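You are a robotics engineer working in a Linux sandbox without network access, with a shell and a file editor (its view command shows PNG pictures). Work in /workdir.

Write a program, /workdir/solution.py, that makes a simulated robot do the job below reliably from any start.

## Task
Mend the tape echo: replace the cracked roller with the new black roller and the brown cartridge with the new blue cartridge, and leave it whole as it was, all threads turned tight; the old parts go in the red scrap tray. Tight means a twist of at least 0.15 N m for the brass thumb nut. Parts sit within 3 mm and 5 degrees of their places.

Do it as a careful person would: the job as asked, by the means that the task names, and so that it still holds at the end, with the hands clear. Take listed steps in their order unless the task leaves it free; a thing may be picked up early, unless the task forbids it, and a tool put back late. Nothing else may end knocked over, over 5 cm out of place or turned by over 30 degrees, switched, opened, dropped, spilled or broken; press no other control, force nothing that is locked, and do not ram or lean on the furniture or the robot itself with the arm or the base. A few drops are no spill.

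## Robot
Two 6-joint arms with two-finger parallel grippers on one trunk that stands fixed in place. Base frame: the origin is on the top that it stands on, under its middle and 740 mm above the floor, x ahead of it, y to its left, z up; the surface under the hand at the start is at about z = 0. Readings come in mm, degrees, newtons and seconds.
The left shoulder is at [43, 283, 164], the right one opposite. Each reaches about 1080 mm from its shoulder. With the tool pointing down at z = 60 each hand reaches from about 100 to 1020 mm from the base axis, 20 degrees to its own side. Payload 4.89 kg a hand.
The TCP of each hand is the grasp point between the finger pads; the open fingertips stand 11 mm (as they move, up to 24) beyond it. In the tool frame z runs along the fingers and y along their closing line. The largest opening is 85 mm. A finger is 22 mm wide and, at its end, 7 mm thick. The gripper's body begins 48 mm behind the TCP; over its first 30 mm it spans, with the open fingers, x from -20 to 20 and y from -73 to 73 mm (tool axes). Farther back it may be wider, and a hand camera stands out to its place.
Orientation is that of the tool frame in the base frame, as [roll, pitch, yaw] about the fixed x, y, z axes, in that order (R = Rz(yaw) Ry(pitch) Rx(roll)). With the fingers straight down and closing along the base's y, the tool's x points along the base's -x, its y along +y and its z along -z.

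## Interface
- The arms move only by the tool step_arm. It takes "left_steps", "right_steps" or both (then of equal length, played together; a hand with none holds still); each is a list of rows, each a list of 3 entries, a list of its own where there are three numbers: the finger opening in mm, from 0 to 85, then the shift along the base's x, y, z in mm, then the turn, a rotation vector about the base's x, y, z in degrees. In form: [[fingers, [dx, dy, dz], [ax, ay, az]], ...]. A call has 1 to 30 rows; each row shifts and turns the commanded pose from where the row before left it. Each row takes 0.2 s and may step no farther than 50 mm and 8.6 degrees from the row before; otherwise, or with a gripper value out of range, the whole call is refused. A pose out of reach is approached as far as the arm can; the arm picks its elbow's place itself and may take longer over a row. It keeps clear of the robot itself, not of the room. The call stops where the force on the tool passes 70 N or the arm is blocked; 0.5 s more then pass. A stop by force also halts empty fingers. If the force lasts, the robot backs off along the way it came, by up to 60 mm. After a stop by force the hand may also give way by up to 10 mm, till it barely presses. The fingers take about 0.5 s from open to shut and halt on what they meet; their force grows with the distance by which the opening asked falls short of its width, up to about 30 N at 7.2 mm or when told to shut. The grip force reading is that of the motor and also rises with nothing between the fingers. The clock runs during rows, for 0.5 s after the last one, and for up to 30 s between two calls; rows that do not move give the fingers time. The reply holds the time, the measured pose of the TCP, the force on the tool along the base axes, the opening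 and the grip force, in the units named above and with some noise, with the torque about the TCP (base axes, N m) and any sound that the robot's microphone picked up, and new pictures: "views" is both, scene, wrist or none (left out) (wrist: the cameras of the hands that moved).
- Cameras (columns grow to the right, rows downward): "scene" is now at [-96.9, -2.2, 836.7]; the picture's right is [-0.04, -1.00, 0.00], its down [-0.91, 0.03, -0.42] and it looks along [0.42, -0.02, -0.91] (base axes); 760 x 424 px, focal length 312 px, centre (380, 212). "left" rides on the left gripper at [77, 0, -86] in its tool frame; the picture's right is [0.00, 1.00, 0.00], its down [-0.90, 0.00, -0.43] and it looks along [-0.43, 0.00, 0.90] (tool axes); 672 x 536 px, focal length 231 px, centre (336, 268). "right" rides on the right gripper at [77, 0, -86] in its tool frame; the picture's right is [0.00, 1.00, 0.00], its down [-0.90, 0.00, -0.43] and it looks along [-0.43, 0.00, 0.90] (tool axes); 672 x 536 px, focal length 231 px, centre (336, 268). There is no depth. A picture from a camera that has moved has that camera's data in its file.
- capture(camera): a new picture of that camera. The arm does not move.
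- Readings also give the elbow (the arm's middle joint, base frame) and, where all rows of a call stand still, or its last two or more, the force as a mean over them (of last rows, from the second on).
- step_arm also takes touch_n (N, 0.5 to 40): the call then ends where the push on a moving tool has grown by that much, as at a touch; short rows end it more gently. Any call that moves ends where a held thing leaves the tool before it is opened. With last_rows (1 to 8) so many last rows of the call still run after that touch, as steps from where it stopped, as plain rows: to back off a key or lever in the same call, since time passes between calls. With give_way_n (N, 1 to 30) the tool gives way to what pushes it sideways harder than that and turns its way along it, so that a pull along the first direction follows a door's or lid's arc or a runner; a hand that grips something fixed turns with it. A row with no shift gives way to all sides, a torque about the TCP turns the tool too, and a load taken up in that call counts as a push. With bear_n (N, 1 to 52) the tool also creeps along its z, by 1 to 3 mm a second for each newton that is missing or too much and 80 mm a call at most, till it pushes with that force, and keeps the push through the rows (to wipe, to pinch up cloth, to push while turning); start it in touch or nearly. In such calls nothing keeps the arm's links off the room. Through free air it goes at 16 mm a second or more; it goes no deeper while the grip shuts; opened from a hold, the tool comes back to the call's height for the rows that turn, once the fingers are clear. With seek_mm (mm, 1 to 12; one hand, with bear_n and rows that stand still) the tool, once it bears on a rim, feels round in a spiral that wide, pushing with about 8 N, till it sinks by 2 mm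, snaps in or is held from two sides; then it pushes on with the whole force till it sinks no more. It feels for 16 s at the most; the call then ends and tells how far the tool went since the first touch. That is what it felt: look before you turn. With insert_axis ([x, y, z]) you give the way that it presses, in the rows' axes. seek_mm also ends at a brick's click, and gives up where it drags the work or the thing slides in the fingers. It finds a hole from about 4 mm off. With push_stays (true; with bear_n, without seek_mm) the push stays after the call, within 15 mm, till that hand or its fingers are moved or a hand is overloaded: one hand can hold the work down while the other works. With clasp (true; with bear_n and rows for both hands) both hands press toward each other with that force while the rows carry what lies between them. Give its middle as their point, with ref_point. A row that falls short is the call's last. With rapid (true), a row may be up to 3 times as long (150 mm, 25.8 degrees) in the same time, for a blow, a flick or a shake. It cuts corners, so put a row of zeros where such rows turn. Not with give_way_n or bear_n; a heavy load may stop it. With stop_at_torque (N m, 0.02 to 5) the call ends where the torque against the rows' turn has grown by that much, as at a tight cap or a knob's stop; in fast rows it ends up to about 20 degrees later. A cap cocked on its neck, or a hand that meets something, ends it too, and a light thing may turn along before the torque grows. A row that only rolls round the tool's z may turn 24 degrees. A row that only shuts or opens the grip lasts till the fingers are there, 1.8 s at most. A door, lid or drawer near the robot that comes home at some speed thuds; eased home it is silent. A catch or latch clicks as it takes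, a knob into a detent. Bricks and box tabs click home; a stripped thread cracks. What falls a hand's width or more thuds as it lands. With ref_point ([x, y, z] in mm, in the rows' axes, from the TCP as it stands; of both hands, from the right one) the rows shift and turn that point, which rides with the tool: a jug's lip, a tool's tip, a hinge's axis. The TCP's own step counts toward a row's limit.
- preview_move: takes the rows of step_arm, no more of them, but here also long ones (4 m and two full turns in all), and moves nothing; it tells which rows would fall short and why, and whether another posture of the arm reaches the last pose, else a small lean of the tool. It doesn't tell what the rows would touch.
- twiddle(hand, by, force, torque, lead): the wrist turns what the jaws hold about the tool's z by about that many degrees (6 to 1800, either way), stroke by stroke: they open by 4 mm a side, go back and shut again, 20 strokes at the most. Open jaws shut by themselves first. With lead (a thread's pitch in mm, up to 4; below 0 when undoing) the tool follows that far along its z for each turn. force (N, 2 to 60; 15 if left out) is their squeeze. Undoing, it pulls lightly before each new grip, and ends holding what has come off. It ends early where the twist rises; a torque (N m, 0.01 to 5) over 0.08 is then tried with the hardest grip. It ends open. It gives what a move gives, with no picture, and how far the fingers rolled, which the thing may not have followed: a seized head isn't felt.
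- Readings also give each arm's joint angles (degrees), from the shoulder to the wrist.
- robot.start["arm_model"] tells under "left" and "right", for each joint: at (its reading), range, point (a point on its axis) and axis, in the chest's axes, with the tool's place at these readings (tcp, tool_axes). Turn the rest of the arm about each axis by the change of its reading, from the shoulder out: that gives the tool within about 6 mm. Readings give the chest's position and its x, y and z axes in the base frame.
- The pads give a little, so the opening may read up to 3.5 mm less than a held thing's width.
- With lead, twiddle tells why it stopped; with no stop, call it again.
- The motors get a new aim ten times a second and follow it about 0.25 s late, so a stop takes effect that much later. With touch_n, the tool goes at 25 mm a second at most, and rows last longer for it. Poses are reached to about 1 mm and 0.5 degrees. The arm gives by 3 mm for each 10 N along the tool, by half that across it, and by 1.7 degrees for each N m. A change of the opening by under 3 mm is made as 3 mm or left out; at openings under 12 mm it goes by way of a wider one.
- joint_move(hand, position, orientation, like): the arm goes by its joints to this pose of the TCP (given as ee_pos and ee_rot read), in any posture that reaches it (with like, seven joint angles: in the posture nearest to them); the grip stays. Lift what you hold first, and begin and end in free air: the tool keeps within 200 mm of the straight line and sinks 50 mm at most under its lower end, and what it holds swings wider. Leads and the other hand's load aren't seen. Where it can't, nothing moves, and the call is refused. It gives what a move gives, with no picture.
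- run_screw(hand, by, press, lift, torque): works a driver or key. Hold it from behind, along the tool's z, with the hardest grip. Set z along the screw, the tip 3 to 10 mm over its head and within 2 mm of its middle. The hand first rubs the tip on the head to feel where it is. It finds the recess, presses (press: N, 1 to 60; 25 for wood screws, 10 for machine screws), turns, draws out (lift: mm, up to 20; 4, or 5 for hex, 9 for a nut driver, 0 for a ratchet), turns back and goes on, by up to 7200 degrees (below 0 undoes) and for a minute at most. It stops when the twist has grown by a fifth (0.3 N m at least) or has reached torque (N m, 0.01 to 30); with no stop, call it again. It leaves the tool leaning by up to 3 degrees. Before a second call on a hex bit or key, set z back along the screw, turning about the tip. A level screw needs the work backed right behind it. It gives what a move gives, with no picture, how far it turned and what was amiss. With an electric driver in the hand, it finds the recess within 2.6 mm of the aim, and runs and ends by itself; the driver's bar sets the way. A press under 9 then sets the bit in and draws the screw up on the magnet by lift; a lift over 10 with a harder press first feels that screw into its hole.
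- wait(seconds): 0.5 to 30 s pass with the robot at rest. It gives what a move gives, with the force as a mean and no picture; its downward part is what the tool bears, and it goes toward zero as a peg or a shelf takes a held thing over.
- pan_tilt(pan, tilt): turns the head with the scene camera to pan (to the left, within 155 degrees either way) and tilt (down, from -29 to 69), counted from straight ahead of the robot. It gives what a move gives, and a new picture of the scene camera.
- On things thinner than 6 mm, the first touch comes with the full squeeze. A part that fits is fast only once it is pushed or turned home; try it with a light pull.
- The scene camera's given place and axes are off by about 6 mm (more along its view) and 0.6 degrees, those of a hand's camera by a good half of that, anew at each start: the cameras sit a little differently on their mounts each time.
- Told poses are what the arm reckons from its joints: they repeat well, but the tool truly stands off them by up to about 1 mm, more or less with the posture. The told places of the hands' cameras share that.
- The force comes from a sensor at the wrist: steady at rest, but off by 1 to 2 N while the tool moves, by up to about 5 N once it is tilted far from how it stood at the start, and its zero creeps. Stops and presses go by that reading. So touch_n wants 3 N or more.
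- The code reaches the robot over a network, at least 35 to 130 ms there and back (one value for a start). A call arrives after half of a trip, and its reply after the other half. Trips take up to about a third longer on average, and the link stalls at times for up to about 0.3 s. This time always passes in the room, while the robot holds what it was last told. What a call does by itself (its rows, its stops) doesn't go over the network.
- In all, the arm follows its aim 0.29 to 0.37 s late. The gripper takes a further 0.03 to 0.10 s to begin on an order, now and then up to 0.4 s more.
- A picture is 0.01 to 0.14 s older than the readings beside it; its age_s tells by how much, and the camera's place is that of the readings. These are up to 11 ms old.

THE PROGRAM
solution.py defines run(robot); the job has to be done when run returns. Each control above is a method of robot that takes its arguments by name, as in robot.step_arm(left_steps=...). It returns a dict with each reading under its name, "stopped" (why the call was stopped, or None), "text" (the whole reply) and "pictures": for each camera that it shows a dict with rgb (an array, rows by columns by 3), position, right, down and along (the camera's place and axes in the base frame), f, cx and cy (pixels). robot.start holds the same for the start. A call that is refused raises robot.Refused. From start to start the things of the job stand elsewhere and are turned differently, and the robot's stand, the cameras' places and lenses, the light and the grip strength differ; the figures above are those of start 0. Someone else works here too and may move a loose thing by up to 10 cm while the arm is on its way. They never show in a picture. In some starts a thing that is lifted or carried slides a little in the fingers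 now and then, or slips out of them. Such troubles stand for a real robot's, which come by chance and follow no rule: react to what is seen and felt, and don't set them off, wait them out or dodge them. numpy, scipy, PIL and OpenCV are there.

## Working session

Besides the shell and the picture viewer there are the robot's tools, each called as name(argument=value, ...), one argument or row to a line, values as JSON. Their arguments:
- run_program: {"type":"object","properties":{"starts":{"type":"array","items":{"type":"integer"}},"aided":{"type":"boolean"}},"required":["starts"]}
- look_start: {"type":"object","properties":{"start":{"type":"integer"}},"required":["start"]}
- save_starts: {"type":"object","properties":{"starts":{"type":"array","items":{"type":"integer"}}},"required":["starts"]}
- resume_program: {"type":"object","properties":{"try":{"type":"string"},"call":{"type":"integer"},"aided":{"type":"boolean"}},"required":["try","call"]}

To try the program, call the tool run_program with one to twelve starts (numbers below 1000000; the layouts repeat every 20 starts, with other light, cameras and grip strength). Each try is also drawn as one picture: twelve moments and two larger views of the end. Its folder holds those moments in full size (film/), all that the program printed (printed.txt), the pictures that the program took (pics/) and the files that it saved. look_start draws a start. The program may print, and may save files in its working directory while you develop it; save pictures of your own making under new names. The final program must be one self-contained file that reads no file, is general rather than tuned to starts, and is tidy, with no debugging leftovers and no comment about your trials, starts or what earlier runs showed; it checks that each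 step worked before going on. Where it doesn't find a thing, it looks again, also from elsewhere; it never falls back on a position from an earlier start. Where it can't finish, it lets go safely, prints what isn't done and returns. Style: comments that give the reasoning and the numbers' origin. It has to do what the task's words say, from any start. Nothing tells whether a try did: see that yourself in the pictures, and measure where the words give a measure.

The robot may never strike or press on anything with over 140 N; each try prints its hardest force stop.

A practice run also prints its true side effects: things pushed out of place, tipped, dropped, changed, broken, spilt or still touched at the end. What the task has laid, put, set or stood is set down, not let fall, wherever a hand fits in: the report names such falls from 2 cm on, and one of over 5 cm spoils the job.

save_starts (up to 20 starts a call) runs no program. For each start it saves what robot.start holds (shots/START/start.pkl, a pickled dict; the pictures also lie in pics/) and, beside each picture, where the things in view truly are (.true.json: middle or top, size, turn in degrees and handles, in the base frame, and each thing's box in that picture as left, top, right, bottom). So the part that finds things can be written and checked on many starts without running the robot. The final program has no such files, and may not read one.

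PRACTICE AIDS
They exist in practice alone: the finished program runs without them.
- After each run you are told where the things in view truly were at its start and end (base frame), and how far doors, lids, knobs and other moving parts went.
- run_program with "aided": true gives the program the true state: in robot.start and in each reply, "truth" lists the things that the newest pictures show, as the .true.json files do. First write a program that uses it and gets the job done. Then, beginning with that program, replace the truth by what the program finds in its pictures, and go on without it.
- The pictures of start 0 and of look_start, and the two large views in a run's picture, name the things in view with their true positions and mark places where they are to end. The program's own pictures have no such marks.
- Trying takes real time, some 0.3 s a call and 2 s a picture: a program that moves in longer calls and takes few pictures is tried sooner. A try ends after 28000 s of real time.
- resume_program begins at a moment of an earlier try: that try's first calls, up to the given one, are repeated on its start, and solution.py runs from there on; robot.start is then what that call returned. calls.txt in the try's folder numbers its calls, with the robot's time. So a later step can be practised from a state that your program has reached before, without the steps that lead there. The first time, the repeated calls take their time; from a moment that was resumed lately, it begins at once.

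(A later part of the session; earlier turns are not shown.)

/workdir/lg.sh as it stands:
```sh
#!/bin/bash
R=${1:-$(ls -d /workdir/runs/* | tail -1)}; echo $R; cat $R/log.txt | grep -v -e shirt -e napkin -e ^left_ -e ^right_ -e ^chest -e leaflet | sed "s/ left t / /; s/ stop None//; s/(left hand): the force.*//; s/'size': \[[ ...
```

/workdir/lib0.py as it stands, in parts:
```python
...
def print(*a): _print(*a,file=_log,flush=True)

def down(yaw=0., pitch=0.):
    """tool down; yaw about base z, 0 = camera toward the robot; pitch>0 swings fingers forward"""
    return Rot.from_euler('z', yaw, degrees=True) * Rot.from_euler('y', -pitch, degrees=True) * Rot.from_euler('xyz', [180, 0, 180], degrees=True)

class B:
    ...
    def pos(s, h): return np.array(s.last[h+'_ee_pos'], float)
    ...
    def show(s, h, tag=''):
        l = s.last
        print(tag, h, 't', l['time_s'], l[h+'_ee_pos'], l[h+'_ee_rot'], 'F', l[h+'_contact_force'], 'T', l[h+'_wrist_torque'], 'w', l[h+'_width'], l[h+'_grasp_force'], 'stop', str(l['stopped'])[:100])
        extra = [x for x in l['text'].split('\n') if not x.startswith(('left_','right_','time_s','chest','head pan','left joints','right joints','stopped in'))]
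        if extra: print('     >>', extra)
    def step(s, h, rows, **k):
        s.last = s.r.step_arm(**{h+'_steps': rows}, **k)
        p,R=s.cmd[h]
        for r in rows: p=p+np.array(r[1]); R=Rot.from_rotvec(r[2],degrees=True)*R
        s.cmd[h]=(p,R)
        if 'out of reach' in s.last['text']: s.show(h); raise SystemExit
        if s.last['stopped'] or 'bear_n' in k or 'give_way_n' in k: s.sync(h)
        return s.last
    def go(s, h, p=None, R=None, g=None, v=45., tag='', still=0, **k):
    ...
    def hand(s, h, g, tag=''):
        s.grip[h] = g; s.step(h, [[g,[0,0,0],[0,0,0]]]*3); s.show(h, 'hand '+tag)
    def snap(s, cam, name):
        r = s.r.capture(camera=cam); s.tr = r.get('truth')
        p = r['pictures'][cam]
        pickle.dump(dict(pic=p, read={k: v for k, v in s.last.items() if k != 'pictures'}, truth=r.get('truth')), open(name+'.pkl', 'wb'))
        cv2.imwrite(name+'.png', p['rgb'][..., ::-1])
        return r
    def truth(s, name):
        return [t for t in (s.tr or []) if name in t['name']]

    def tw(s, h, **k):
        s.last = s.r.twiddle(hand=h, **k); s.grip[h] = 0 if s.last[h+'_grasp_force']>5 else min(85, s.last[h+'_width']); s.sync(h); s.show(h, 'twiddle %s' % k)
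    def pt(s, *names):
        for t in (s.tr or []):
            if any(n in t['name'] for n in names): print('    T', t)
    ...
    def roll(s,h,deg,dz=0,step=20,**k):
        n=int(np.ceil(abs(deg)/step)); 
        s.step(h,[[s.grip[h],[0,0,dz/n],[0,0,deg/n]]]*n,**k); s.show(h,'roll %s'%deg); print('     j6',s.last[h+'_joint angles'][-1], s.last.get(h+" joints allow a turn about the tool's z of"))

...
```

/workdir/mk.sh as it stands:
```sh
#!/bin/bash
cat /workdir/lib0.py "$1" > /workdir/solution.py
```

```bash
cd /workdir; cat mont.py; ls runs/019_start2; R=runs/019_start2; python3 mont.py a 3 0.9 $R/s_left0.png $R/s_left1.png $R/s_left2.png $R/s_right0.png $R/s_right1.png $R/s_right2.png; ls v | head -50
```

```text
import sys,cv2,numpy as np
# usage: mont.py out cols scale [rot] files...
out,cols,sc=sys.argv[1],int(sys.argv[2]),float(sys.argv[3]); fs=sys.argv[4:]
rot=False; crop=None
while fs[0]=='rot' or fs[0].startswith('crop='):
    if fs[0]=='rot': rot=True
    else: crop=[int(x) for x in fs[0][5:].split(',')]
    fs=fs[1:]
ims=[]
for f in fs:
    im=cv2.imread(f)
    if crop: im=im[crop[1]:crop[3],crop[0]:crop[2]]
    if rot: im=im[::-1,::-1]
    im=cv2.resize(im,None,fx=sc,fy=sc,interpolation=cv2.INTER_CUBIC if sc>=1 else cv2.INTER_AREA)
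    cv2.putText(im,'/'.join(f.split('/')[1:])[-40:],(5,16),0,.5,(0,255,255),1); ims.append(im)
H=max(i.shape[0] for i in ims); W=max(i.shape[1] for i in ims)
ims=[cv2.copyMakeBorder(i,0,H-i.shape[0],0,W-i.shape[1],0) for i in ims]
while len(ims)%cols: ims.append(ims[0]*0)
cv2.imwrite(out,np.vstack([np.hstack(ims[i:i+cols]) for i in range(0,len(ims),cols)]))
black0.pkl
black0.png
blue0.pkl
blue0.png
cal_left0.pkl
cal_left0.png
cal_left1.pkl
cal_left1.png
cal_left2.pkl
cal_left2.png
cal_left3.pkl
cal_left3.png
cal_left4.pkl
cal_left4.png
cal_left5.pkl
cal_left5.png
cal_left6.pkl
cal_left6.png
cal_right0.pkl
cal_right0.png
cal_right1.pkl
cal_right1.png
cal_right2.pkl
cal_right2.png
cal_right3.pkl
cal_right3.png
cal_right4.pkl
cal_right4.png
cal_right5.pkl
cal_right5.png
cal_right6.pkl
cal_right6.png
calls.txt
film
film.png
log.txt
nut0.pkl
nut0.png
nut1.pkl
nut1.png
nut2.pkl
nut2.png
nut3.pkl
nut3.png
nut4.pkl
nut4.png
nut5.pkl
nut5.png
nut6.pkl
nut6.png
pics
printed.txt
s_left0.pkl
s_left0.png
s_left1.pkl
s_left1.png
s_left2.pkl
s_left2.png
s_right0.pkl
s_right0.png
s_right1.pkl
s_right1.png
s_right2.pkl
s_right2.png
s_scene.pkl
s_scene.png
solution.py
a.png
all.txt
b.png
sc0.png
sc10.pngTraceback (most recent call last):
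  File "/workdir/mont.py", line 19, in <module>
    cv2.imwrite(out,np.vstack([np.hstack(ims[i:i+cols]) for i in range(0,len(ims),cols)]))
    ~~~~~~~~~~~^^^^^^^^^^^^^^^^^^^^^^^^^^^^^^^^^^^^^^^^^^^^^^^^^^^^^^^^^^^^^^^^^^^^^^^^^^^
cv2.error: OpenCV(4.12.0) /io/opencv/modules/imgcodecs/src/loadsave.cpp:1051: error: (-2:Unspecified error) could not find a writer for the specified extension in function 'imwrite_'
```

```bash
cd /workdir; R=runs/019_start2; python3 mont.py v/a.png 3 0.9 rot $R/s_left0.png $R/s_left1.png $R/s_left2.png $R/s_right0.png $R/s_right1.png $R/s_right2.png;  python3 mont.py v/b.png 3 0.9 rot $R/cal_left{0,1,2,3,5,6}.png
```

```text
(no output)
```

View /workdir/v/a.png

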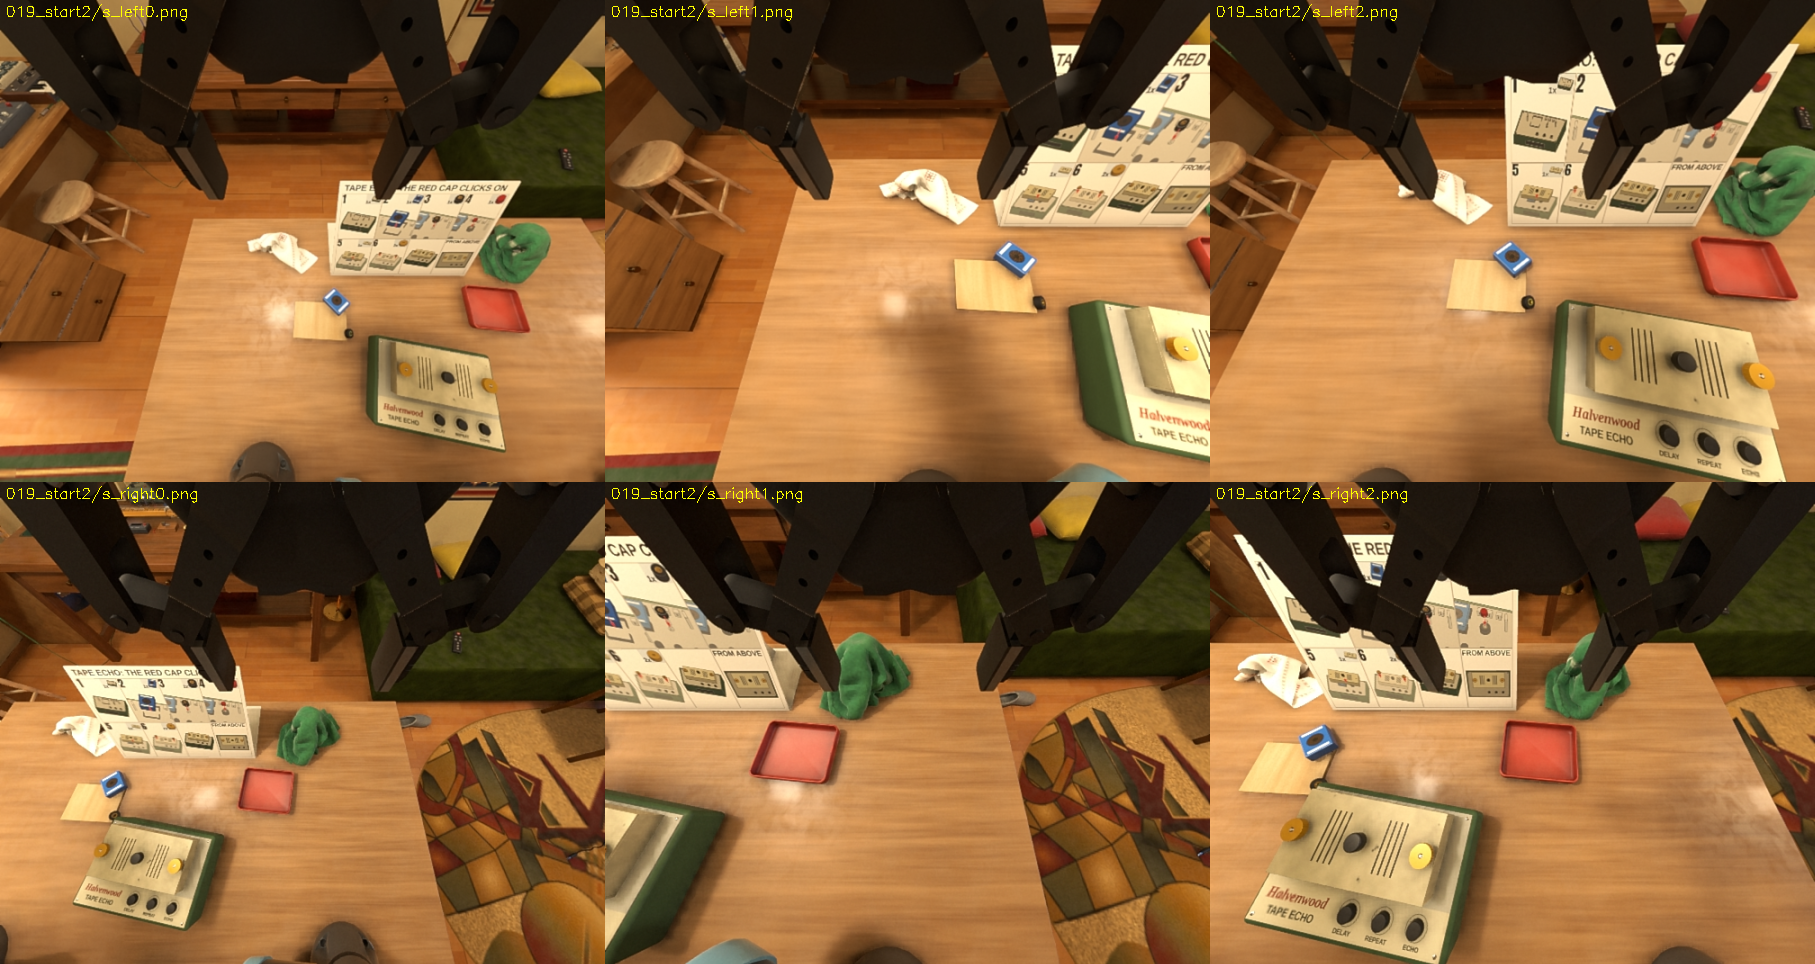

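View /workdir/v/b.png

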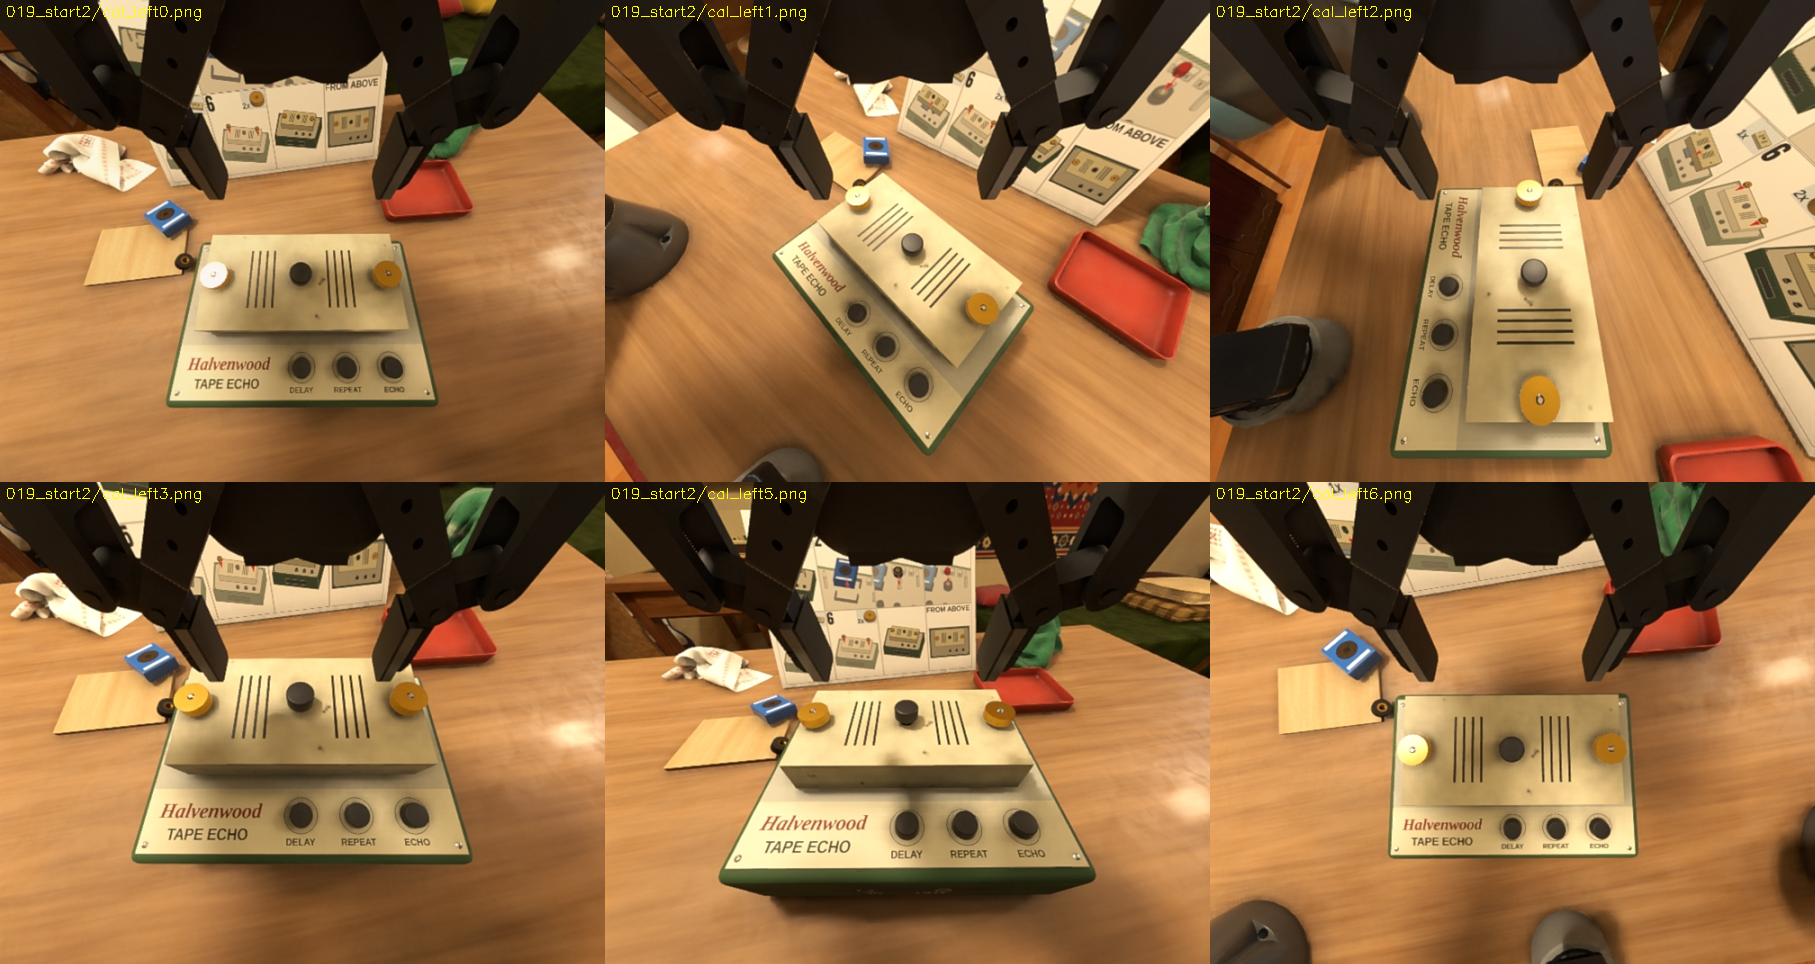

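```bash
cd /workdir; ls runs/019_start5 runs/019_start15 | grep -e black -e blue; python3 mont.py v/a.png 3 0.9 rot runs/019_start{2,5,15}/black0.png runs/019_start{2,5,15}/blue0.png; ls runs/009_start0/*.png runs/010_start0/*.png runs/011_start0/*.png runs/006_start0/*.png| xargs -n1 basename | tr '\n' ' '; python3 mont.py v/b.png 3 0.9 rot runs/009_start0/i{0,2,4}.png runs/010_start0/e{1,3,5}.png
```

```text
black0.pkl
black0.png
blue0.pkl
blue0.png
black0.pkl
black0.png
blue0.pkl
blue0.png
a0.png a1.png a2.png cover0.png cover1.png cover2.png film.png held_nut.png nut_table.png nut_table2.png stud.png c0.png c1.png film.png i0.png i1.png i2.png i3.png i4.png i5.png i6.png b0.png b1.png b2.png b3.png b4.png e1.png e2.png e3.png e4.png e5.png film.png k0.png k1.png k2.png k3.png k4.png k5.png r0.png r1.png r2.png r3.png film.png n0.png n1.png n10.png n11.png n12.png n13.png n14.png n15.png n2.png n3.png n4.png n5.png n6.png n7.png n8.png n9.png 
```

View /workdir/v/a.png

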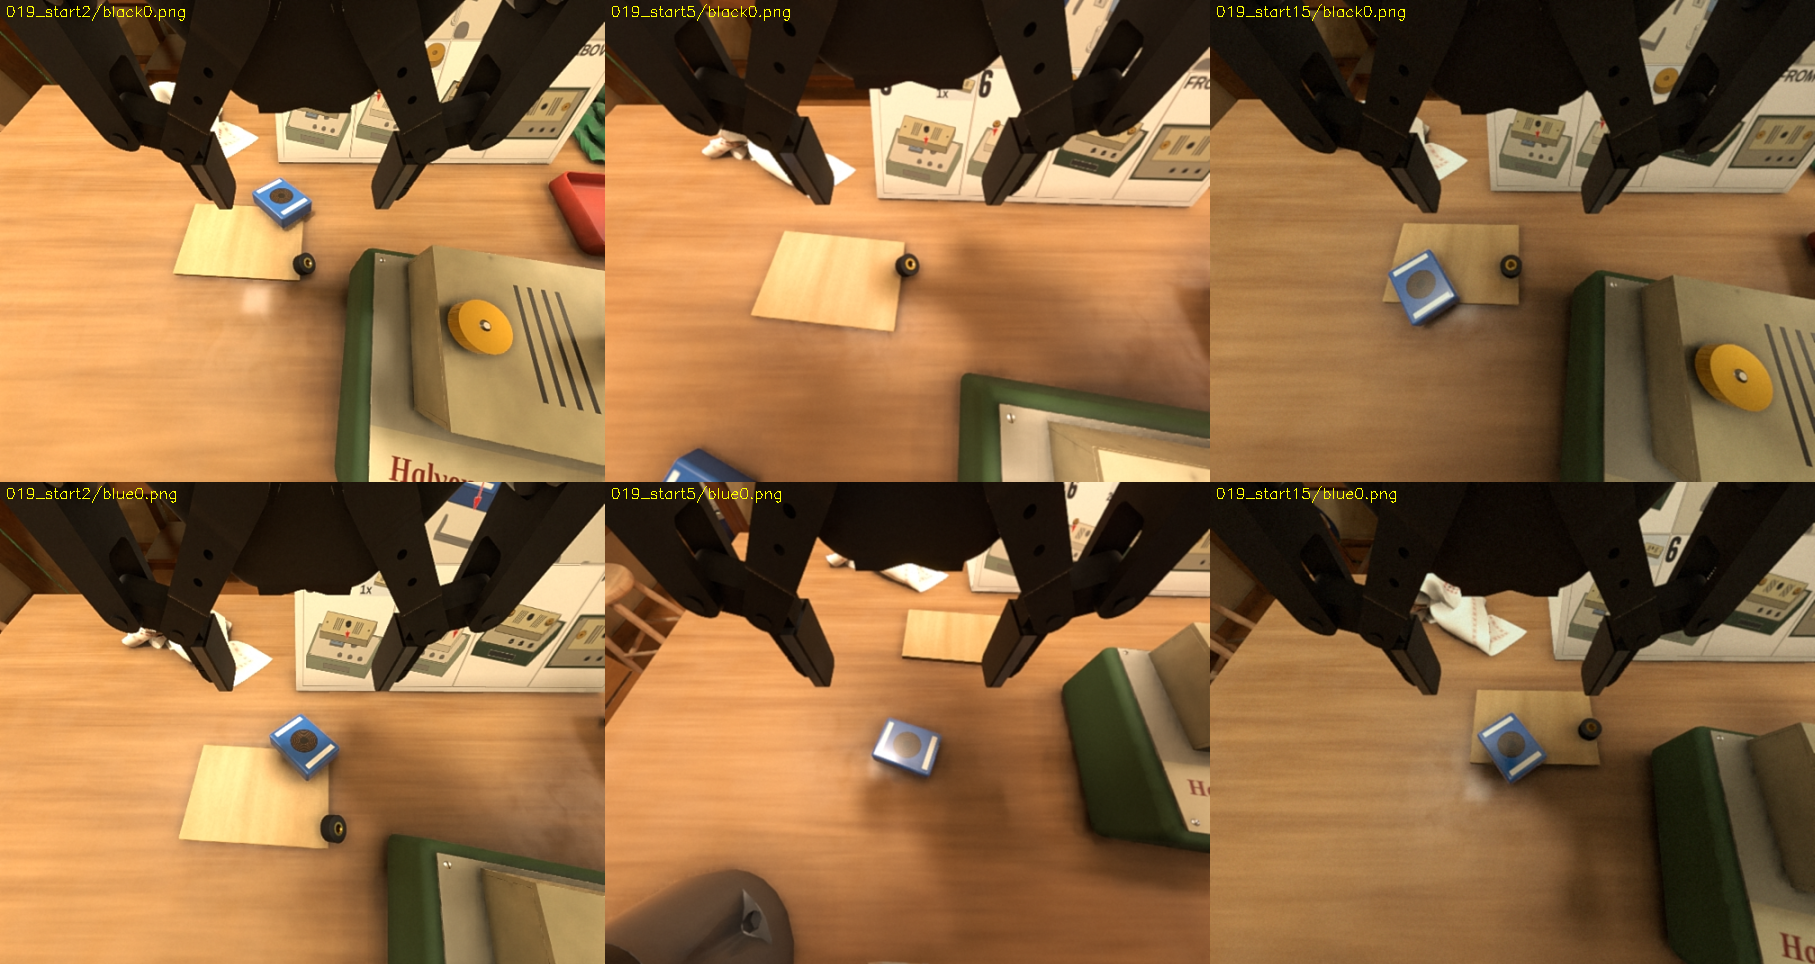

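View /workdir/v/b.png

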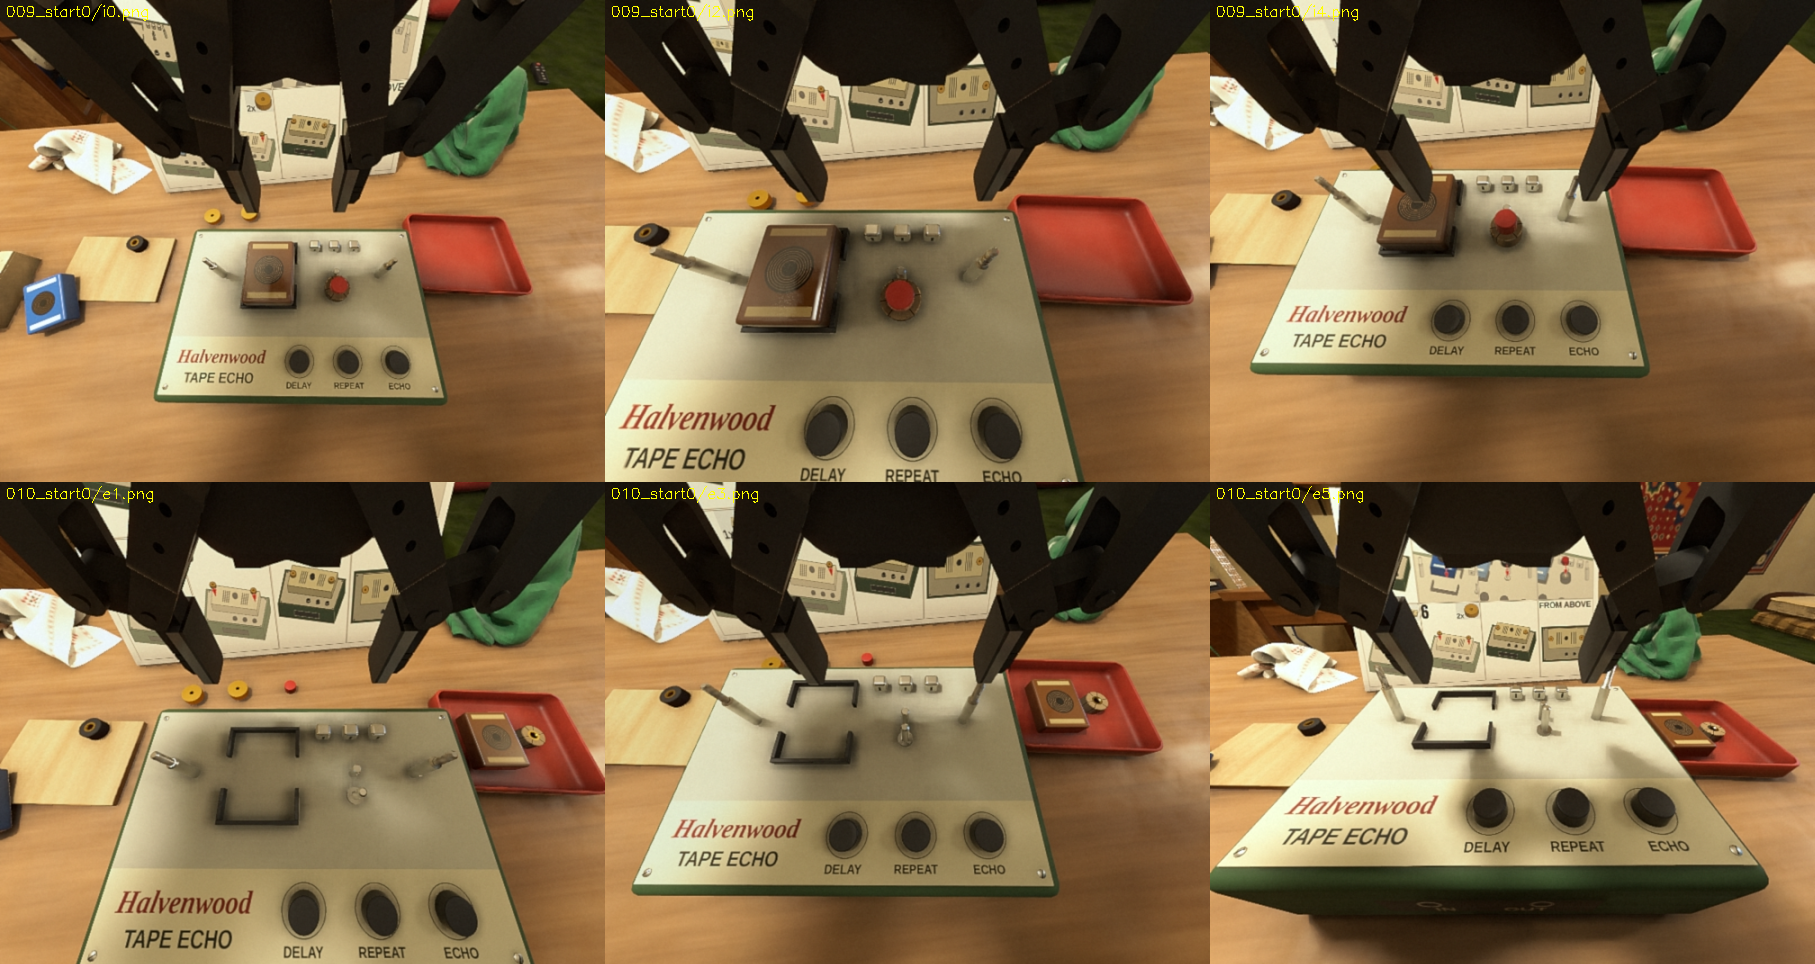

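```bash
cd /workdir; for s in 5 15; do ./lg.sh runs/019_start$s | grep -e pull -e twist -e seek -e '^in' -e wait -e 'T {' -e '>>' | cut -c1-170 | sed 's/\[-\?1[0-9.]*, [-0-9.]*, \(-\?[0-9.]*\)\] F/\1 F/' | tail -42 | awk 'NR<=6 || NR>16'; done; python3 - <<'E'
import pickle
d=pickle.load(open('/workdir/runs/010_start0/e1.pkl','rb')); print(d['truth']); print({k:v for k,v in d['pic'].items() if k!='rgb'})
E
```

```text
     >> ['the left tool went since the first touch: [-0.1, -0.1, -0.5]']
    T {'brass thumb nut', [275, 13, 127], 'yaw': -42, 'tilt': 0, 'foot_top_z': [121, 134]}
    T {'brass thumb nut', [251, -156, 122], 'yaw': -98, 'tilt': 0, 'foot_top_z': [116, 129]}
in 160.6 [275.2, 12.4, 150.4] -25.1 F [-0.2, 1.2, 1.7] T [-0.01, -0.02, 0.04] w 24 34.9
    T {'brass thumb nut', [275, 13, 127], 'yaw': -2, 'tilt': 0, 'foot_top_z': [120, 133]}
    T {'brass thumb nut', [251, -156, 122], 'yaw': -98, 'tilt': 0, 'foot_top_z': [116, 129]}
    T {'brass thumb nut', [275, 13, 124], 'yaw': 178, 'tilt': 0, 'foot_top_z': [117, 130]}
    T {'brass thumb nut', [251, -156, 122], 'yaw': -98, 'tilt': 0, 'foot_top_z': [116, 129]}
in 203.4 [275, 12.5, 143.1] -25.3 F [0, 5.4, 3.2] T [-0.07, 0.1, 0.03] w 24 34.4
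    T {'brass thumb nut', [275, 13, 123], 'yaw': -138, 'tilt': 0, 'foot_top_z': [117, 130]}
    T {'brass thumb nut', [251, -156, 122], 'yaw': -98, 'tilt': 0, 'foot_top_z': [116, 129]}
in 212.1 [274.7, 12.4, 142.1] 13.2 F [0, 1.2, 0.8] T [-0.15, -0.14, -0.2] w 24 34.3 stop stopped in row 15 (left hand): the torque grew by the amount asked; t
    T {'brass thumb nut', [275, 13, 122], 'yaw': -53, 'tilt': 0, 'foot_top_z': [116, 129]}
    T {'brass thumb nut', [251, -156, 122], 'yaw': -98, 'tilt': 0, 'foot_top_z': [116, 129]}
wait 213.2 [274.7, 12.4, 142.1] 17.4 F [1, -1.4, 0.1] T [0.1, -0.15, -0.07] w 24 34.3
twist 220.7 [274.8, 12.5, 142.3] -127.8 F [-0.3, -0.1, 0.3] T [-0.21, -0.27, 0.22] w 24.9 35
twist 222 [274.8, 12.5, 142.3] -130.8 F [-0.8, 0.9, 1.8] T [0.07, 0.08, 0.3] w 24.9 34.6
twist 223.4 [274.8, 12.5, 142.2] -133.7 F [-1.3, 1.9, 1.8] T [-0.11, 0, 0.32] w 24.9 34.9
twist 224.8 [274.8, 12.5, 142.2] -136.4 F [-1.8, 1.4, 2] T [-0.1, -0.09, 0.36] w 24.9 34.5
twist 226.2 [274.8, 12.5, 142.2] -139.5 F [-1.3, 1.1, 2] T [-0.04, -0.04, 0.37] w 24.9 34.3
twist 227.5 [274.9, 12.5, 142.1] -142.6 F [-1.4, 1.2, 2] T [-0.1, -0.11, 0.34] w 25.3 35
twist 228.9 [274.9, 12.6, 142.1] -145.8 F [0.4, -0.5, 0.5] T [0.17, 0.09, 0.28] w 25.5 35.1
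twist 230.2 [274.9, 12.6, 142.1] -148.5 F [1, -0.7, 0.6] T [0, 0, 0.21] w 25.5 34.9
twist 231.6 [274.9, 12.6, 142] -151.8 F [-0.7, 0.4, 1.4] T [0.1, -0.03, 0.25] w 26 35.3
twist 233.9 [275, 12.6, 142] -155 F [1.1, -1.4, 0.2] T [0.08, 0.02, 0.14] w 26 34.8
twist 235.3 [275, 12.6, 142.1] -157.8 F [-0.2, 0.4, -0.1] T [0.13, 0.08, 0.17] w 26 34.6
twist 236.7 [275, 12.6, 142.2] -160.6 F [-0.8, 0.9, 0.4] T [-0.11, -0.11, 0.15] w 26 35
twist 238 [275, 12.6, 142.3] -163.8 F [-0.7, -0.1, 0.7] T [0.01, -0.11, 0.13] w 25.5 34.6
twist 239.4 [275, 12.6, 142.4] -166.8 F [-0.2, 0, -0.2] T [0.01, -0.05, 0.05] w 25.5 35
    T {'green tape echo', [235, -68, 65], 'yaw': -98, 'tilt': 0, 'foot_top_z': [0, 130]}
    T {'brass thumb nut', [275, 13, 122], 'yaw': -67, 'tilt': 0, 'foot_top_z': [116, 129]}
    T {'brass thumb nut', [251, -156, 122], 'yaw': -98, 'tilt': 0, 'foot_top_z': [116, 129]}
     >> ['the left tool went since the first touch: [-0.7, -0.7, -7.9]']
    T {'brass thumb nut', [278, 53, 127], 'yaw': -39, 'tilt': 0, 'foot_top_z': [121, 134]}
    T {'brass thumb nut', [247, -115, 122], 'yaw': -101, 'tilt': 0, 'foot_top_z': [116, 129]}
in 154 [277.9, 52.9, 151.1] -20.9 F [-0.8, 0.6, 3.9] T [0.04, -0.02, 0.04] w 24 39.6
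    T {'brass thumb nut', [278, 53, 127], 'yaw': 1, 'tilt': 0, 'foot_top_z': [120, 133]}
    T {'brass thumb nut', [247, -114, 122], 'yaw': -101, 'tilt': 0, 'foot_top_z': [116, 129]}
    T {'brass thumb nut', [278, 53, 124], 'yaw': -178, 'tilt': 0, 'foot_top_z': [117, 130]}
    T {'brass thumb nut', [247, -114, 122], 'yaw': -101, 'tilt': 0, 'foot_top_z': [116, 129]}
in 198.8 [277.9, 52.6, 144.5] -21.1 F [0.4, 0.7, 3.1] T [-0.05, 0.03, 0.02] w 24 40.2
    T {'brass thumb nut', [278, 53, 123], 'yaw': -133, 'tilt': 0, 'foot_top_z': [117, 130]}
    T {'brass thumb nut', [247, -114, 122], 'yaw': -101, 'tilt': 0, 'foot_top_z': [116, 129]}
in 207 [277.4, 52.5, 142.9] 23.9 F [-0.1, -0.7, 1] T [-0.07, -0.07, -0.13] w 24 39.4 stop stopped in row 15 (left hand): the torque grew by the amount asked; 
    T {'brass thumb nut', [278, 53, 122], 'yaw': -43, 'tilt': 0, 'foot_top_z': [116, 129]}
    T {'brass thumb nut', [247, -114, 122], 'yaw': -101, 'tilt': 0, 'foot_top_z': [116, 129]}
wait 208.2 [277.4, 52.5, 142.8] 24.9 F [-1.3, 0.5, 3.2] T [-0.04, 0.03, 0.01] w 24 39.4
twist 215.7 [277.7, 52.3, 142.7] -123.8 F [0.5, -0.7, 0.2] T [0.13, 0.1, 0.2] w 25.2 40.1
twist 217 [277.7, 52.3, 142.7] -126.7 F [-0.3, 0.5, 0.5] T [-0.27, -0.23, 0.15] w 25.2 39.6
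twist 218.3 [277.7, 52.3, 142.6] -129.5 F [1.4, -1.6, 0.9] T [-0.04, -0.09, 0.15] w 25.2 39.6
twist 219.6 [277.7, 52.3, 142.6] -132.4 F [-2, 1.4, 2.2] T [-0.17, -0.17, 0.25] w 25.2 39.3
twist 220.9 [277.7, 52.3, 142.6] -135.6 F [-1.6, 2, 2.8] T [-0.07, 0.11, 0.3] w 25.2 39.7
twist 222.2 [277.7, 52.3, 142.6] -138.4 F [-1.7, 1, 2.5] T [-0.04, -0.01, 0.36] w 25.2 39.7
twist 223.5 [277.7, 52.4, 142.5] -141.5 F [1, -0.7, 0.7] T [0.01, -0.04, 0.23] w 25.6 40.1
twist 224.8 [277.7, 52.4, 142.5] -144.6 F [-1.2, 1.1, 1.1] T [-0.24, -0.2, 0.24] w 25.6 39.9
twist 226.1 [277.8, 52.5, 142.4] -147.5 F [-0.6, 1.1, 1.4] T [0.03, 0.03, 0.28] w 25.6 39.5
twist 227.4 [277.8, 52.5, 142.4] -150.6 F [-1.1, 0.9, 1] T [-0.21, -0.16, 0.23] w 26 39.2
twist 228.7 [277.9, 52.5, 142.4] -153.5 F [-0.8, 1.3, 1.7] T [-0.17, -0.06, 0.16] w 26 39.9
twist 230 [277.5, 52.4, 142.4] -156.7 F [0.3, -1, 0.2] T [0.24, 0.09, 0.17] w 26 39.6
twist 231.3 [277.5, 52.4, 142.4] -159.7 F [0.7, -0.9, 0.2] T [0.01, -0.01, 0.15] w 25.6 39.9
twist 232.7 [277.5, 52.5, 142.4] -162.7 F [0.1, 0.6, 0.6] T [-0.22, -0.13, 0] w 25.6 39.7
    T {'green tape echo', [235, -26, 65], 'yaw': -101, 'tilt': 0, 'foot_top_z': [0, 130]}
    T {'brass thumb nut', [278, 53, 122], 'yaw': -64, 'tilt': 0, 'foot_top_z': [116, 129]}
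    T {'brass thumb nut', [247, -114, 122], 'yaw': -101, 'tilt': 0, 'foot_top_z': [116, 129]}
[{'name': 'green tape echo', 'centre': [258.0, 18.0, 65.0], 'size': [270.0, 180.0, 130.0], 'yaw': -96.0, 'tilt': 0, 'foot_top_z': [0.0, 130.0]}, {'name': 'new black roller', 'centre': [379.0, 260.0, 15.0], 'size': [25.0, 24.0, 13.0], 'yaw': -101.0, 'tilt': 0, 'foot_top_z': [8.0, 21.0]}, {'name': 'blue cartridge', 'centre': [300.0, 354.0, 17.0], 'size': [50.0, 66.0, 20.0], 'yaw': -74.0, 'tilt': 11, 'foot_top_z': [0.0, 35.0]}, {'name': 'cream head cover', 'centre': [331.0, 519.0, 27.0], 'size': [200.0, 100.0, 54.0], 'yaw': -91.0, 'tilt': 0, 'foot_top_z': [0.0, 54.0]}, {'name': 'red roller cap', 'centre': [420.0, 19.0, 6.0], 'size': [16.0, 16.0, 11.0], 'yaw': -96.0, 'tilt': 0, 'foot_top_z': [0.0, 11.0]}, {'name': 'brass thumb nut', 'centre': [420.0, 150.0, 7.0], 'size': [26.0, 26.0, 13.0], 'yaw': -112.0, 'tilt': 0, 'foot_top_z': [0.0, 13.0]}, {'name': 'brass thumb nut', 'centre': [421.0, 89.0, 7.0], 'size': [26.0, 26.0, 13.0], 'yaw': -112.0, 'tilt': 0, 'foot_top_z': [0.0, 13.0]}, {'name': 'cracked roller', 'centre': [314.0, -257.0, 11.0], 'size': [25.0, 24.0, 13.0], 'yaw': -96.0, 'tilt': 0, 'foot_top_z': [4.0, 17.0]}, {'name': 'brown cartridge', 'centre': [314.0, -206.0, 14.0], 'size': [50.0, 66.0, 20.0], 'yaw': -96.0, 'tilt': 0, 'foot_top_z': [4.0, 24.0]}, {'name': 'scrap tray', 'top': [314.0, -225.0, 4.0], 'size': [144.0, 114.0], 'yaw': -99.0}, {'name': 'tape echo leaflet', 'centre': [580.0, 30.0, 133.0], 'size': [420.0, 193.0, 265.0], 'yaw': -90.0, 'tilt': 0, 'foot_top_z': [0.0, 265.0]}, {'name': 'red scrap tray', 'centre': [314.0, -225.0, 13.0], 'size': [150.0, 120.0, 25.0], 'yaw': -99.0, 'tilt': 0, 'foot_top_z': [0.0, 25.0]}, {'name': 'spares board', 'centre': [347.0, 288.0, 4.0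], 'size': [150.0, 100.0, 8.0], 'yaw': -97.0, 'tilt': 0, 'foot_top_z': [0.0, 8.0]}, {'name': 'green t-shirt', 'centre': [566.0, -347.0, 34.0], 'corners': [[556.0, -456.0, 9.0], [668.0, -371.0, 2.0], [491.0, -244.0, 6.0], [459.0, -328.0, 13.0]], 'top_z': 120.0, 'own_corners': [[497.0, -347.0, 2.0], [554.0, -347.0, 1.0], [594.0, -441.0, 1.0], [507.0, -265.0, 5.0]], 'lies_open': 0.21, 'neck': [657.0, -353.0, 2.0]}]
{'position': array([252.8,  22.3, 244.9]), 'right': array([0.1036, 0.9946, 0.002 ]), 'down': array([ 0.8971, -0.0944,  0.4317]), 'along': array([ 0.4296, -0.0429, -0.9021]), 'f': 231.0, 'cx': 336.0, 'cy': 268.0, 'age_s': 0.018}
```

```bash
cd /workdir; python3 mont.py v/a.png 5 1.8 rot crop=236,150,436,350 runs/010_start0/k{0,2,4,5}.png runs/010_start0/r{0,1,3}.png runs/010_start0/b{0,2}.png runs/006_start0/held_nut.png runs/019_start5/nut{0,2}.png runs/019_start15/nut2.png runs/011_start0/n{1,3,5,7,9,11,13}.png
```

```text
(no output)
```

View /workdir/v/a.png

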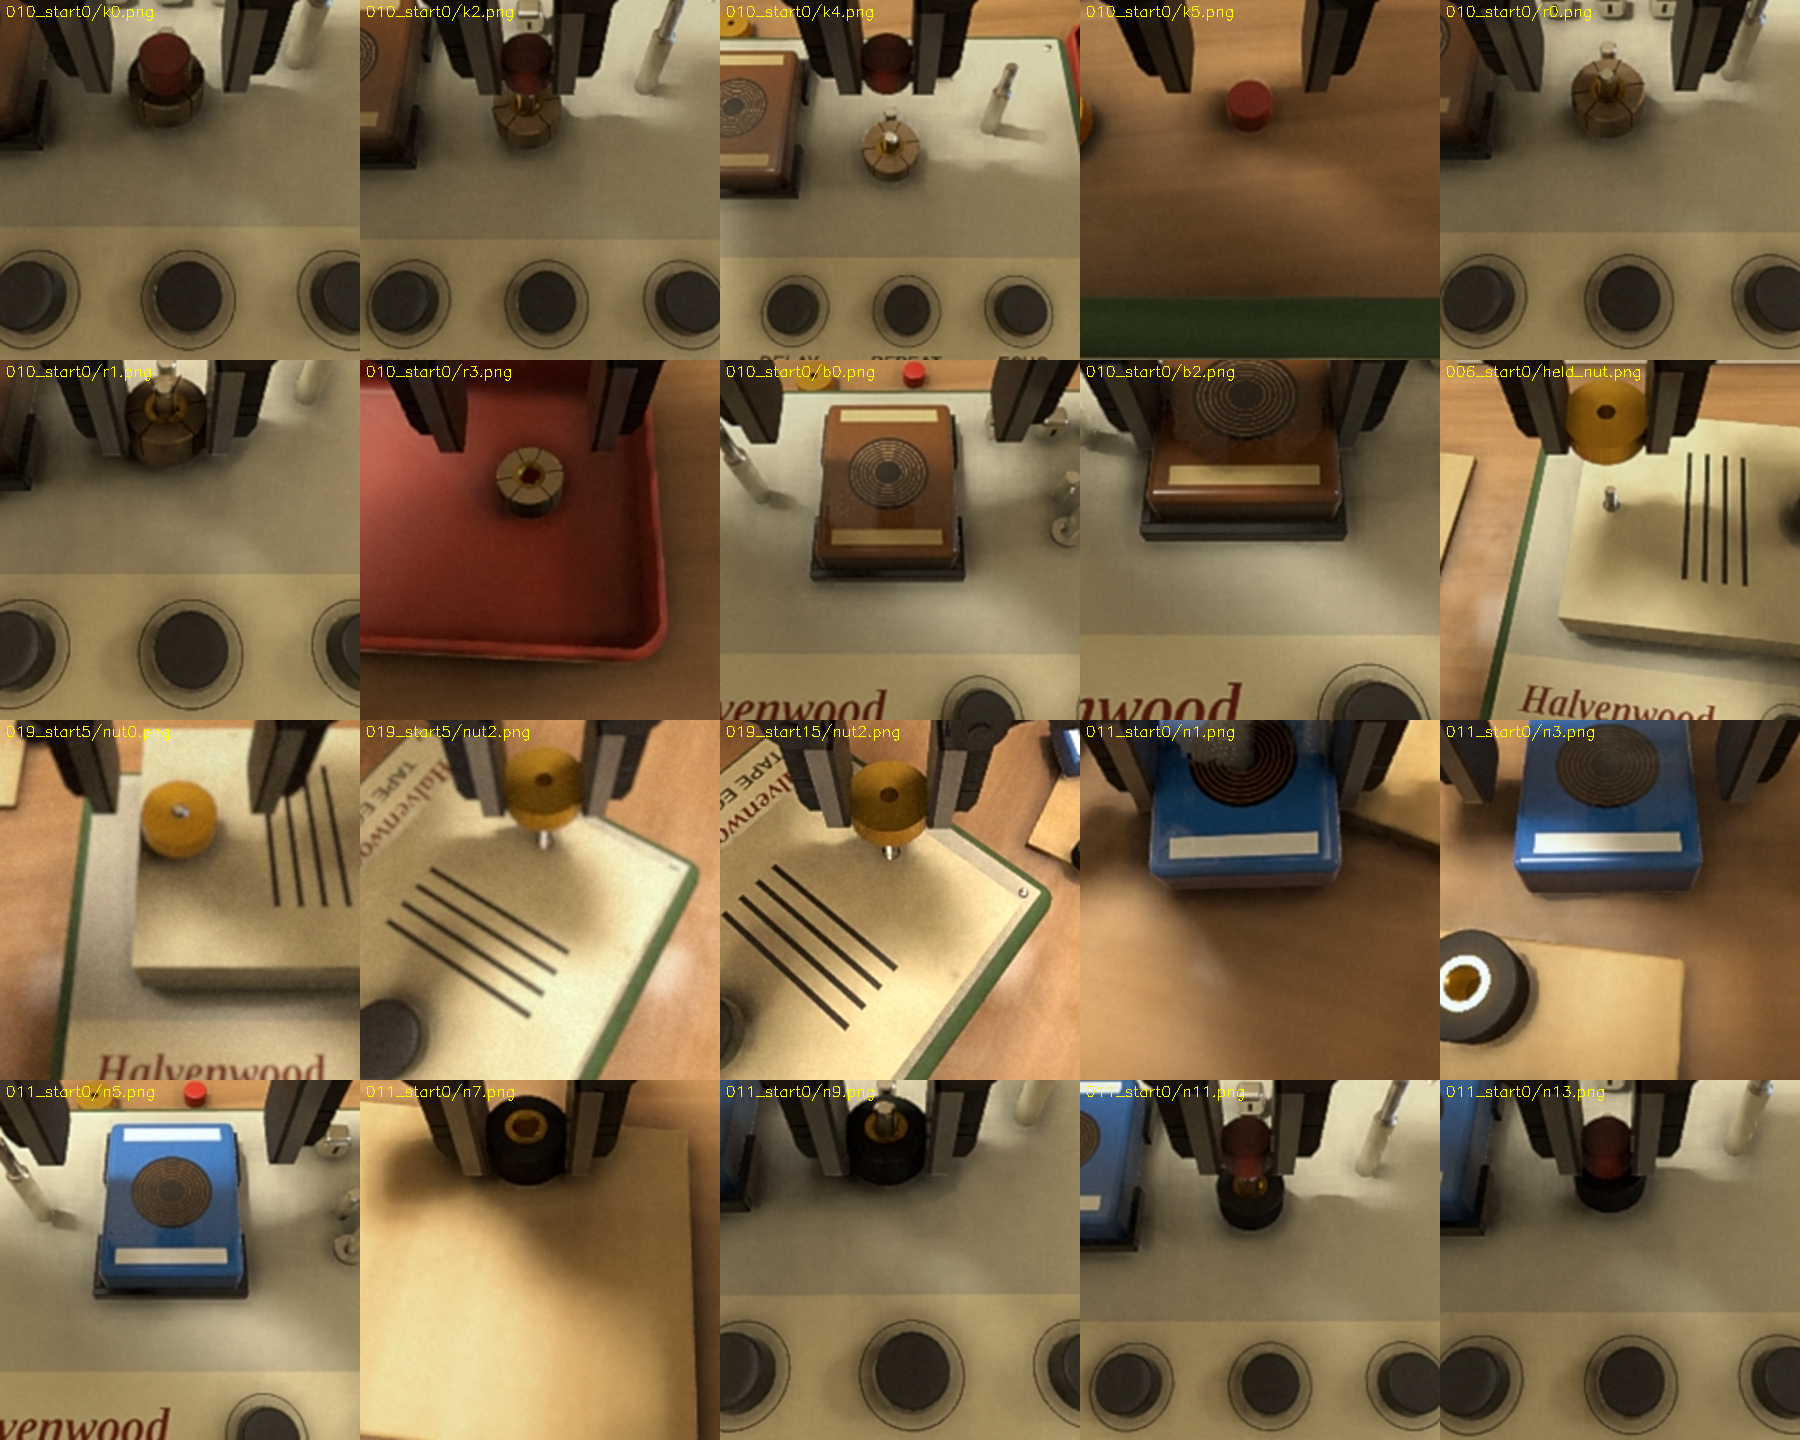

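```bash
cd /workdir; cat > e12.py <<'E'
def run(robot):
    b = B(robot); L='left'; Rr='right'
    t=b.truth('green tape')[0]; c=np.array(t['centre'][:2]+[0.]); psi=t['yaw']+90
    E=Rot.from_euler('z',psi,degrees=True)
    def P(u,v,z): return c+E.apply([u,v,z])
    def j6(h): return b.last[h+'_joint angles'][-1]
    park={L:[430,330,560],Rr:[430,-330,560]}
    b.go(Rr,[b.pos(Rr)[0],b.pos(Rr)[1],450]); b.go(Rr,park[Rr]); b.go(L,[b.pos(L)[0],b.pos(L)[1],450]); b.go(L,park[L])
    def pv(h,poses):
        p,R=b.cmd[h]; rows=[]
        for q,S in poses:
            rows.append([40,(np.array(q,float)-p).tolist(),(S*R.inv()).as_rotvec(degrees=True).tolist()]); p,R=np.array(q,float),S
        r=robot.preview_move(**{h+'_steps':rows}); return r
    r=pv(L,[([300,300,200],down(0)),([300,300,30],down(0))]); print(r)
    r=pv(L,[([200,350,200],down(0)),([200,350,30],down(0))]); print(r)
    import time
    for ang in (0,-25,-50,30):
        for rad in (150,175,200,225,250,280):
            o=[]
            for yaw,lean in ((0,0),(90,0),(-90,0),(170,0),(90,20),(170,20),(-90,20)):
                d=np.array([np.cos(np.radians(ang)),np.sin(np.radians(ang)),0]); q=np.array([60,420,30])+rad*d
                S=Rot.from_rotvec(np.cross([0,0,1],d)*lean,degrees=True)*down(yaw+ang*(abs(yaw)<100)+ (ang if ang<0 and yaw>100 else 0))
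                r=pv(L,[([400,330,300],down(yaw/2)),(q+[0,0,150]+50*d,S),(q+[0,0,60],S),(q,S)])
                o.append(r['text'][:150])
            print('L',ang,rad,json.dumps(o))
    # look at the left hand with the right camera
    b.go(L,[330,100,330],down(0),g=40)
    b.go(Rr,[330,-250,480],down(0)); b.go(Rr,[330,-150,400],down(90,0)); b.go(Rr,[330,-130,400],down(90,55)); b.snap(Rr,'h0'); b.snap('scene','hs0')
    b.go(L,None,down(90)); b.snap(Rr,'h1'); b.snap('scene','hs1'); b.hand(L,85); b.snap(Rr,'h2'); b.go(L,None,down(0));b.go(L,None,down(-90)); b.snap(Rr,'h3'); b.hand(L,25); b.snap(Rr,'h4')
    b.go(L,None,down(0))
    b.go(Rr,[330,-250,480],down(90,0)); b.go(Rr,park[Rr],down(0))
    n=P(28,85,142.5)
    b.go(L,n+[0,0,40],down(psi),g=40); b.go(L,n,still=1)
    def loosen():
        b.hand(L,0); o=[]
        for k in range(10):
            b.step(L,[[0,[0,0,0],[0,0,2]]]+[[0,[0,0,0],[0,0,0]]]*2); o.append(b.last['left_wrist_torque'][2])
        b.snap(L,'x'); b.pt('nut'); print('loosen',o, b.last['left_width'], b.last['left_grasp_force'])
        b.roll(L,60,dz=.1); b.hand(L,36); b.go(L,n,down(psi))
    loosen()
    for tq in (0.2,0.3):
        b.tw(L,by=200,force=30,torque=tq,lead=0.8); b.snap(L,'x'); b.pt('nut'); b.go(L,n,down(psi),g=36)
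        loosen()
    b.hand(L,0); b.roll(L,-60); 
    for k in range(14):
        b.step(L,[[0,[0,0,0],[0,0,-3]]]+[[0,[0,0,0],[0,0,0]]]*2); b.show(L,'twist')
        if b.last['left_wrist_torque'][2]>.22: break
    b.hand(L,36); b.snap(L,'x'); b.pt('nut'); loosen()
E
./mk.sh e12.py
```

```text
(no output)
```

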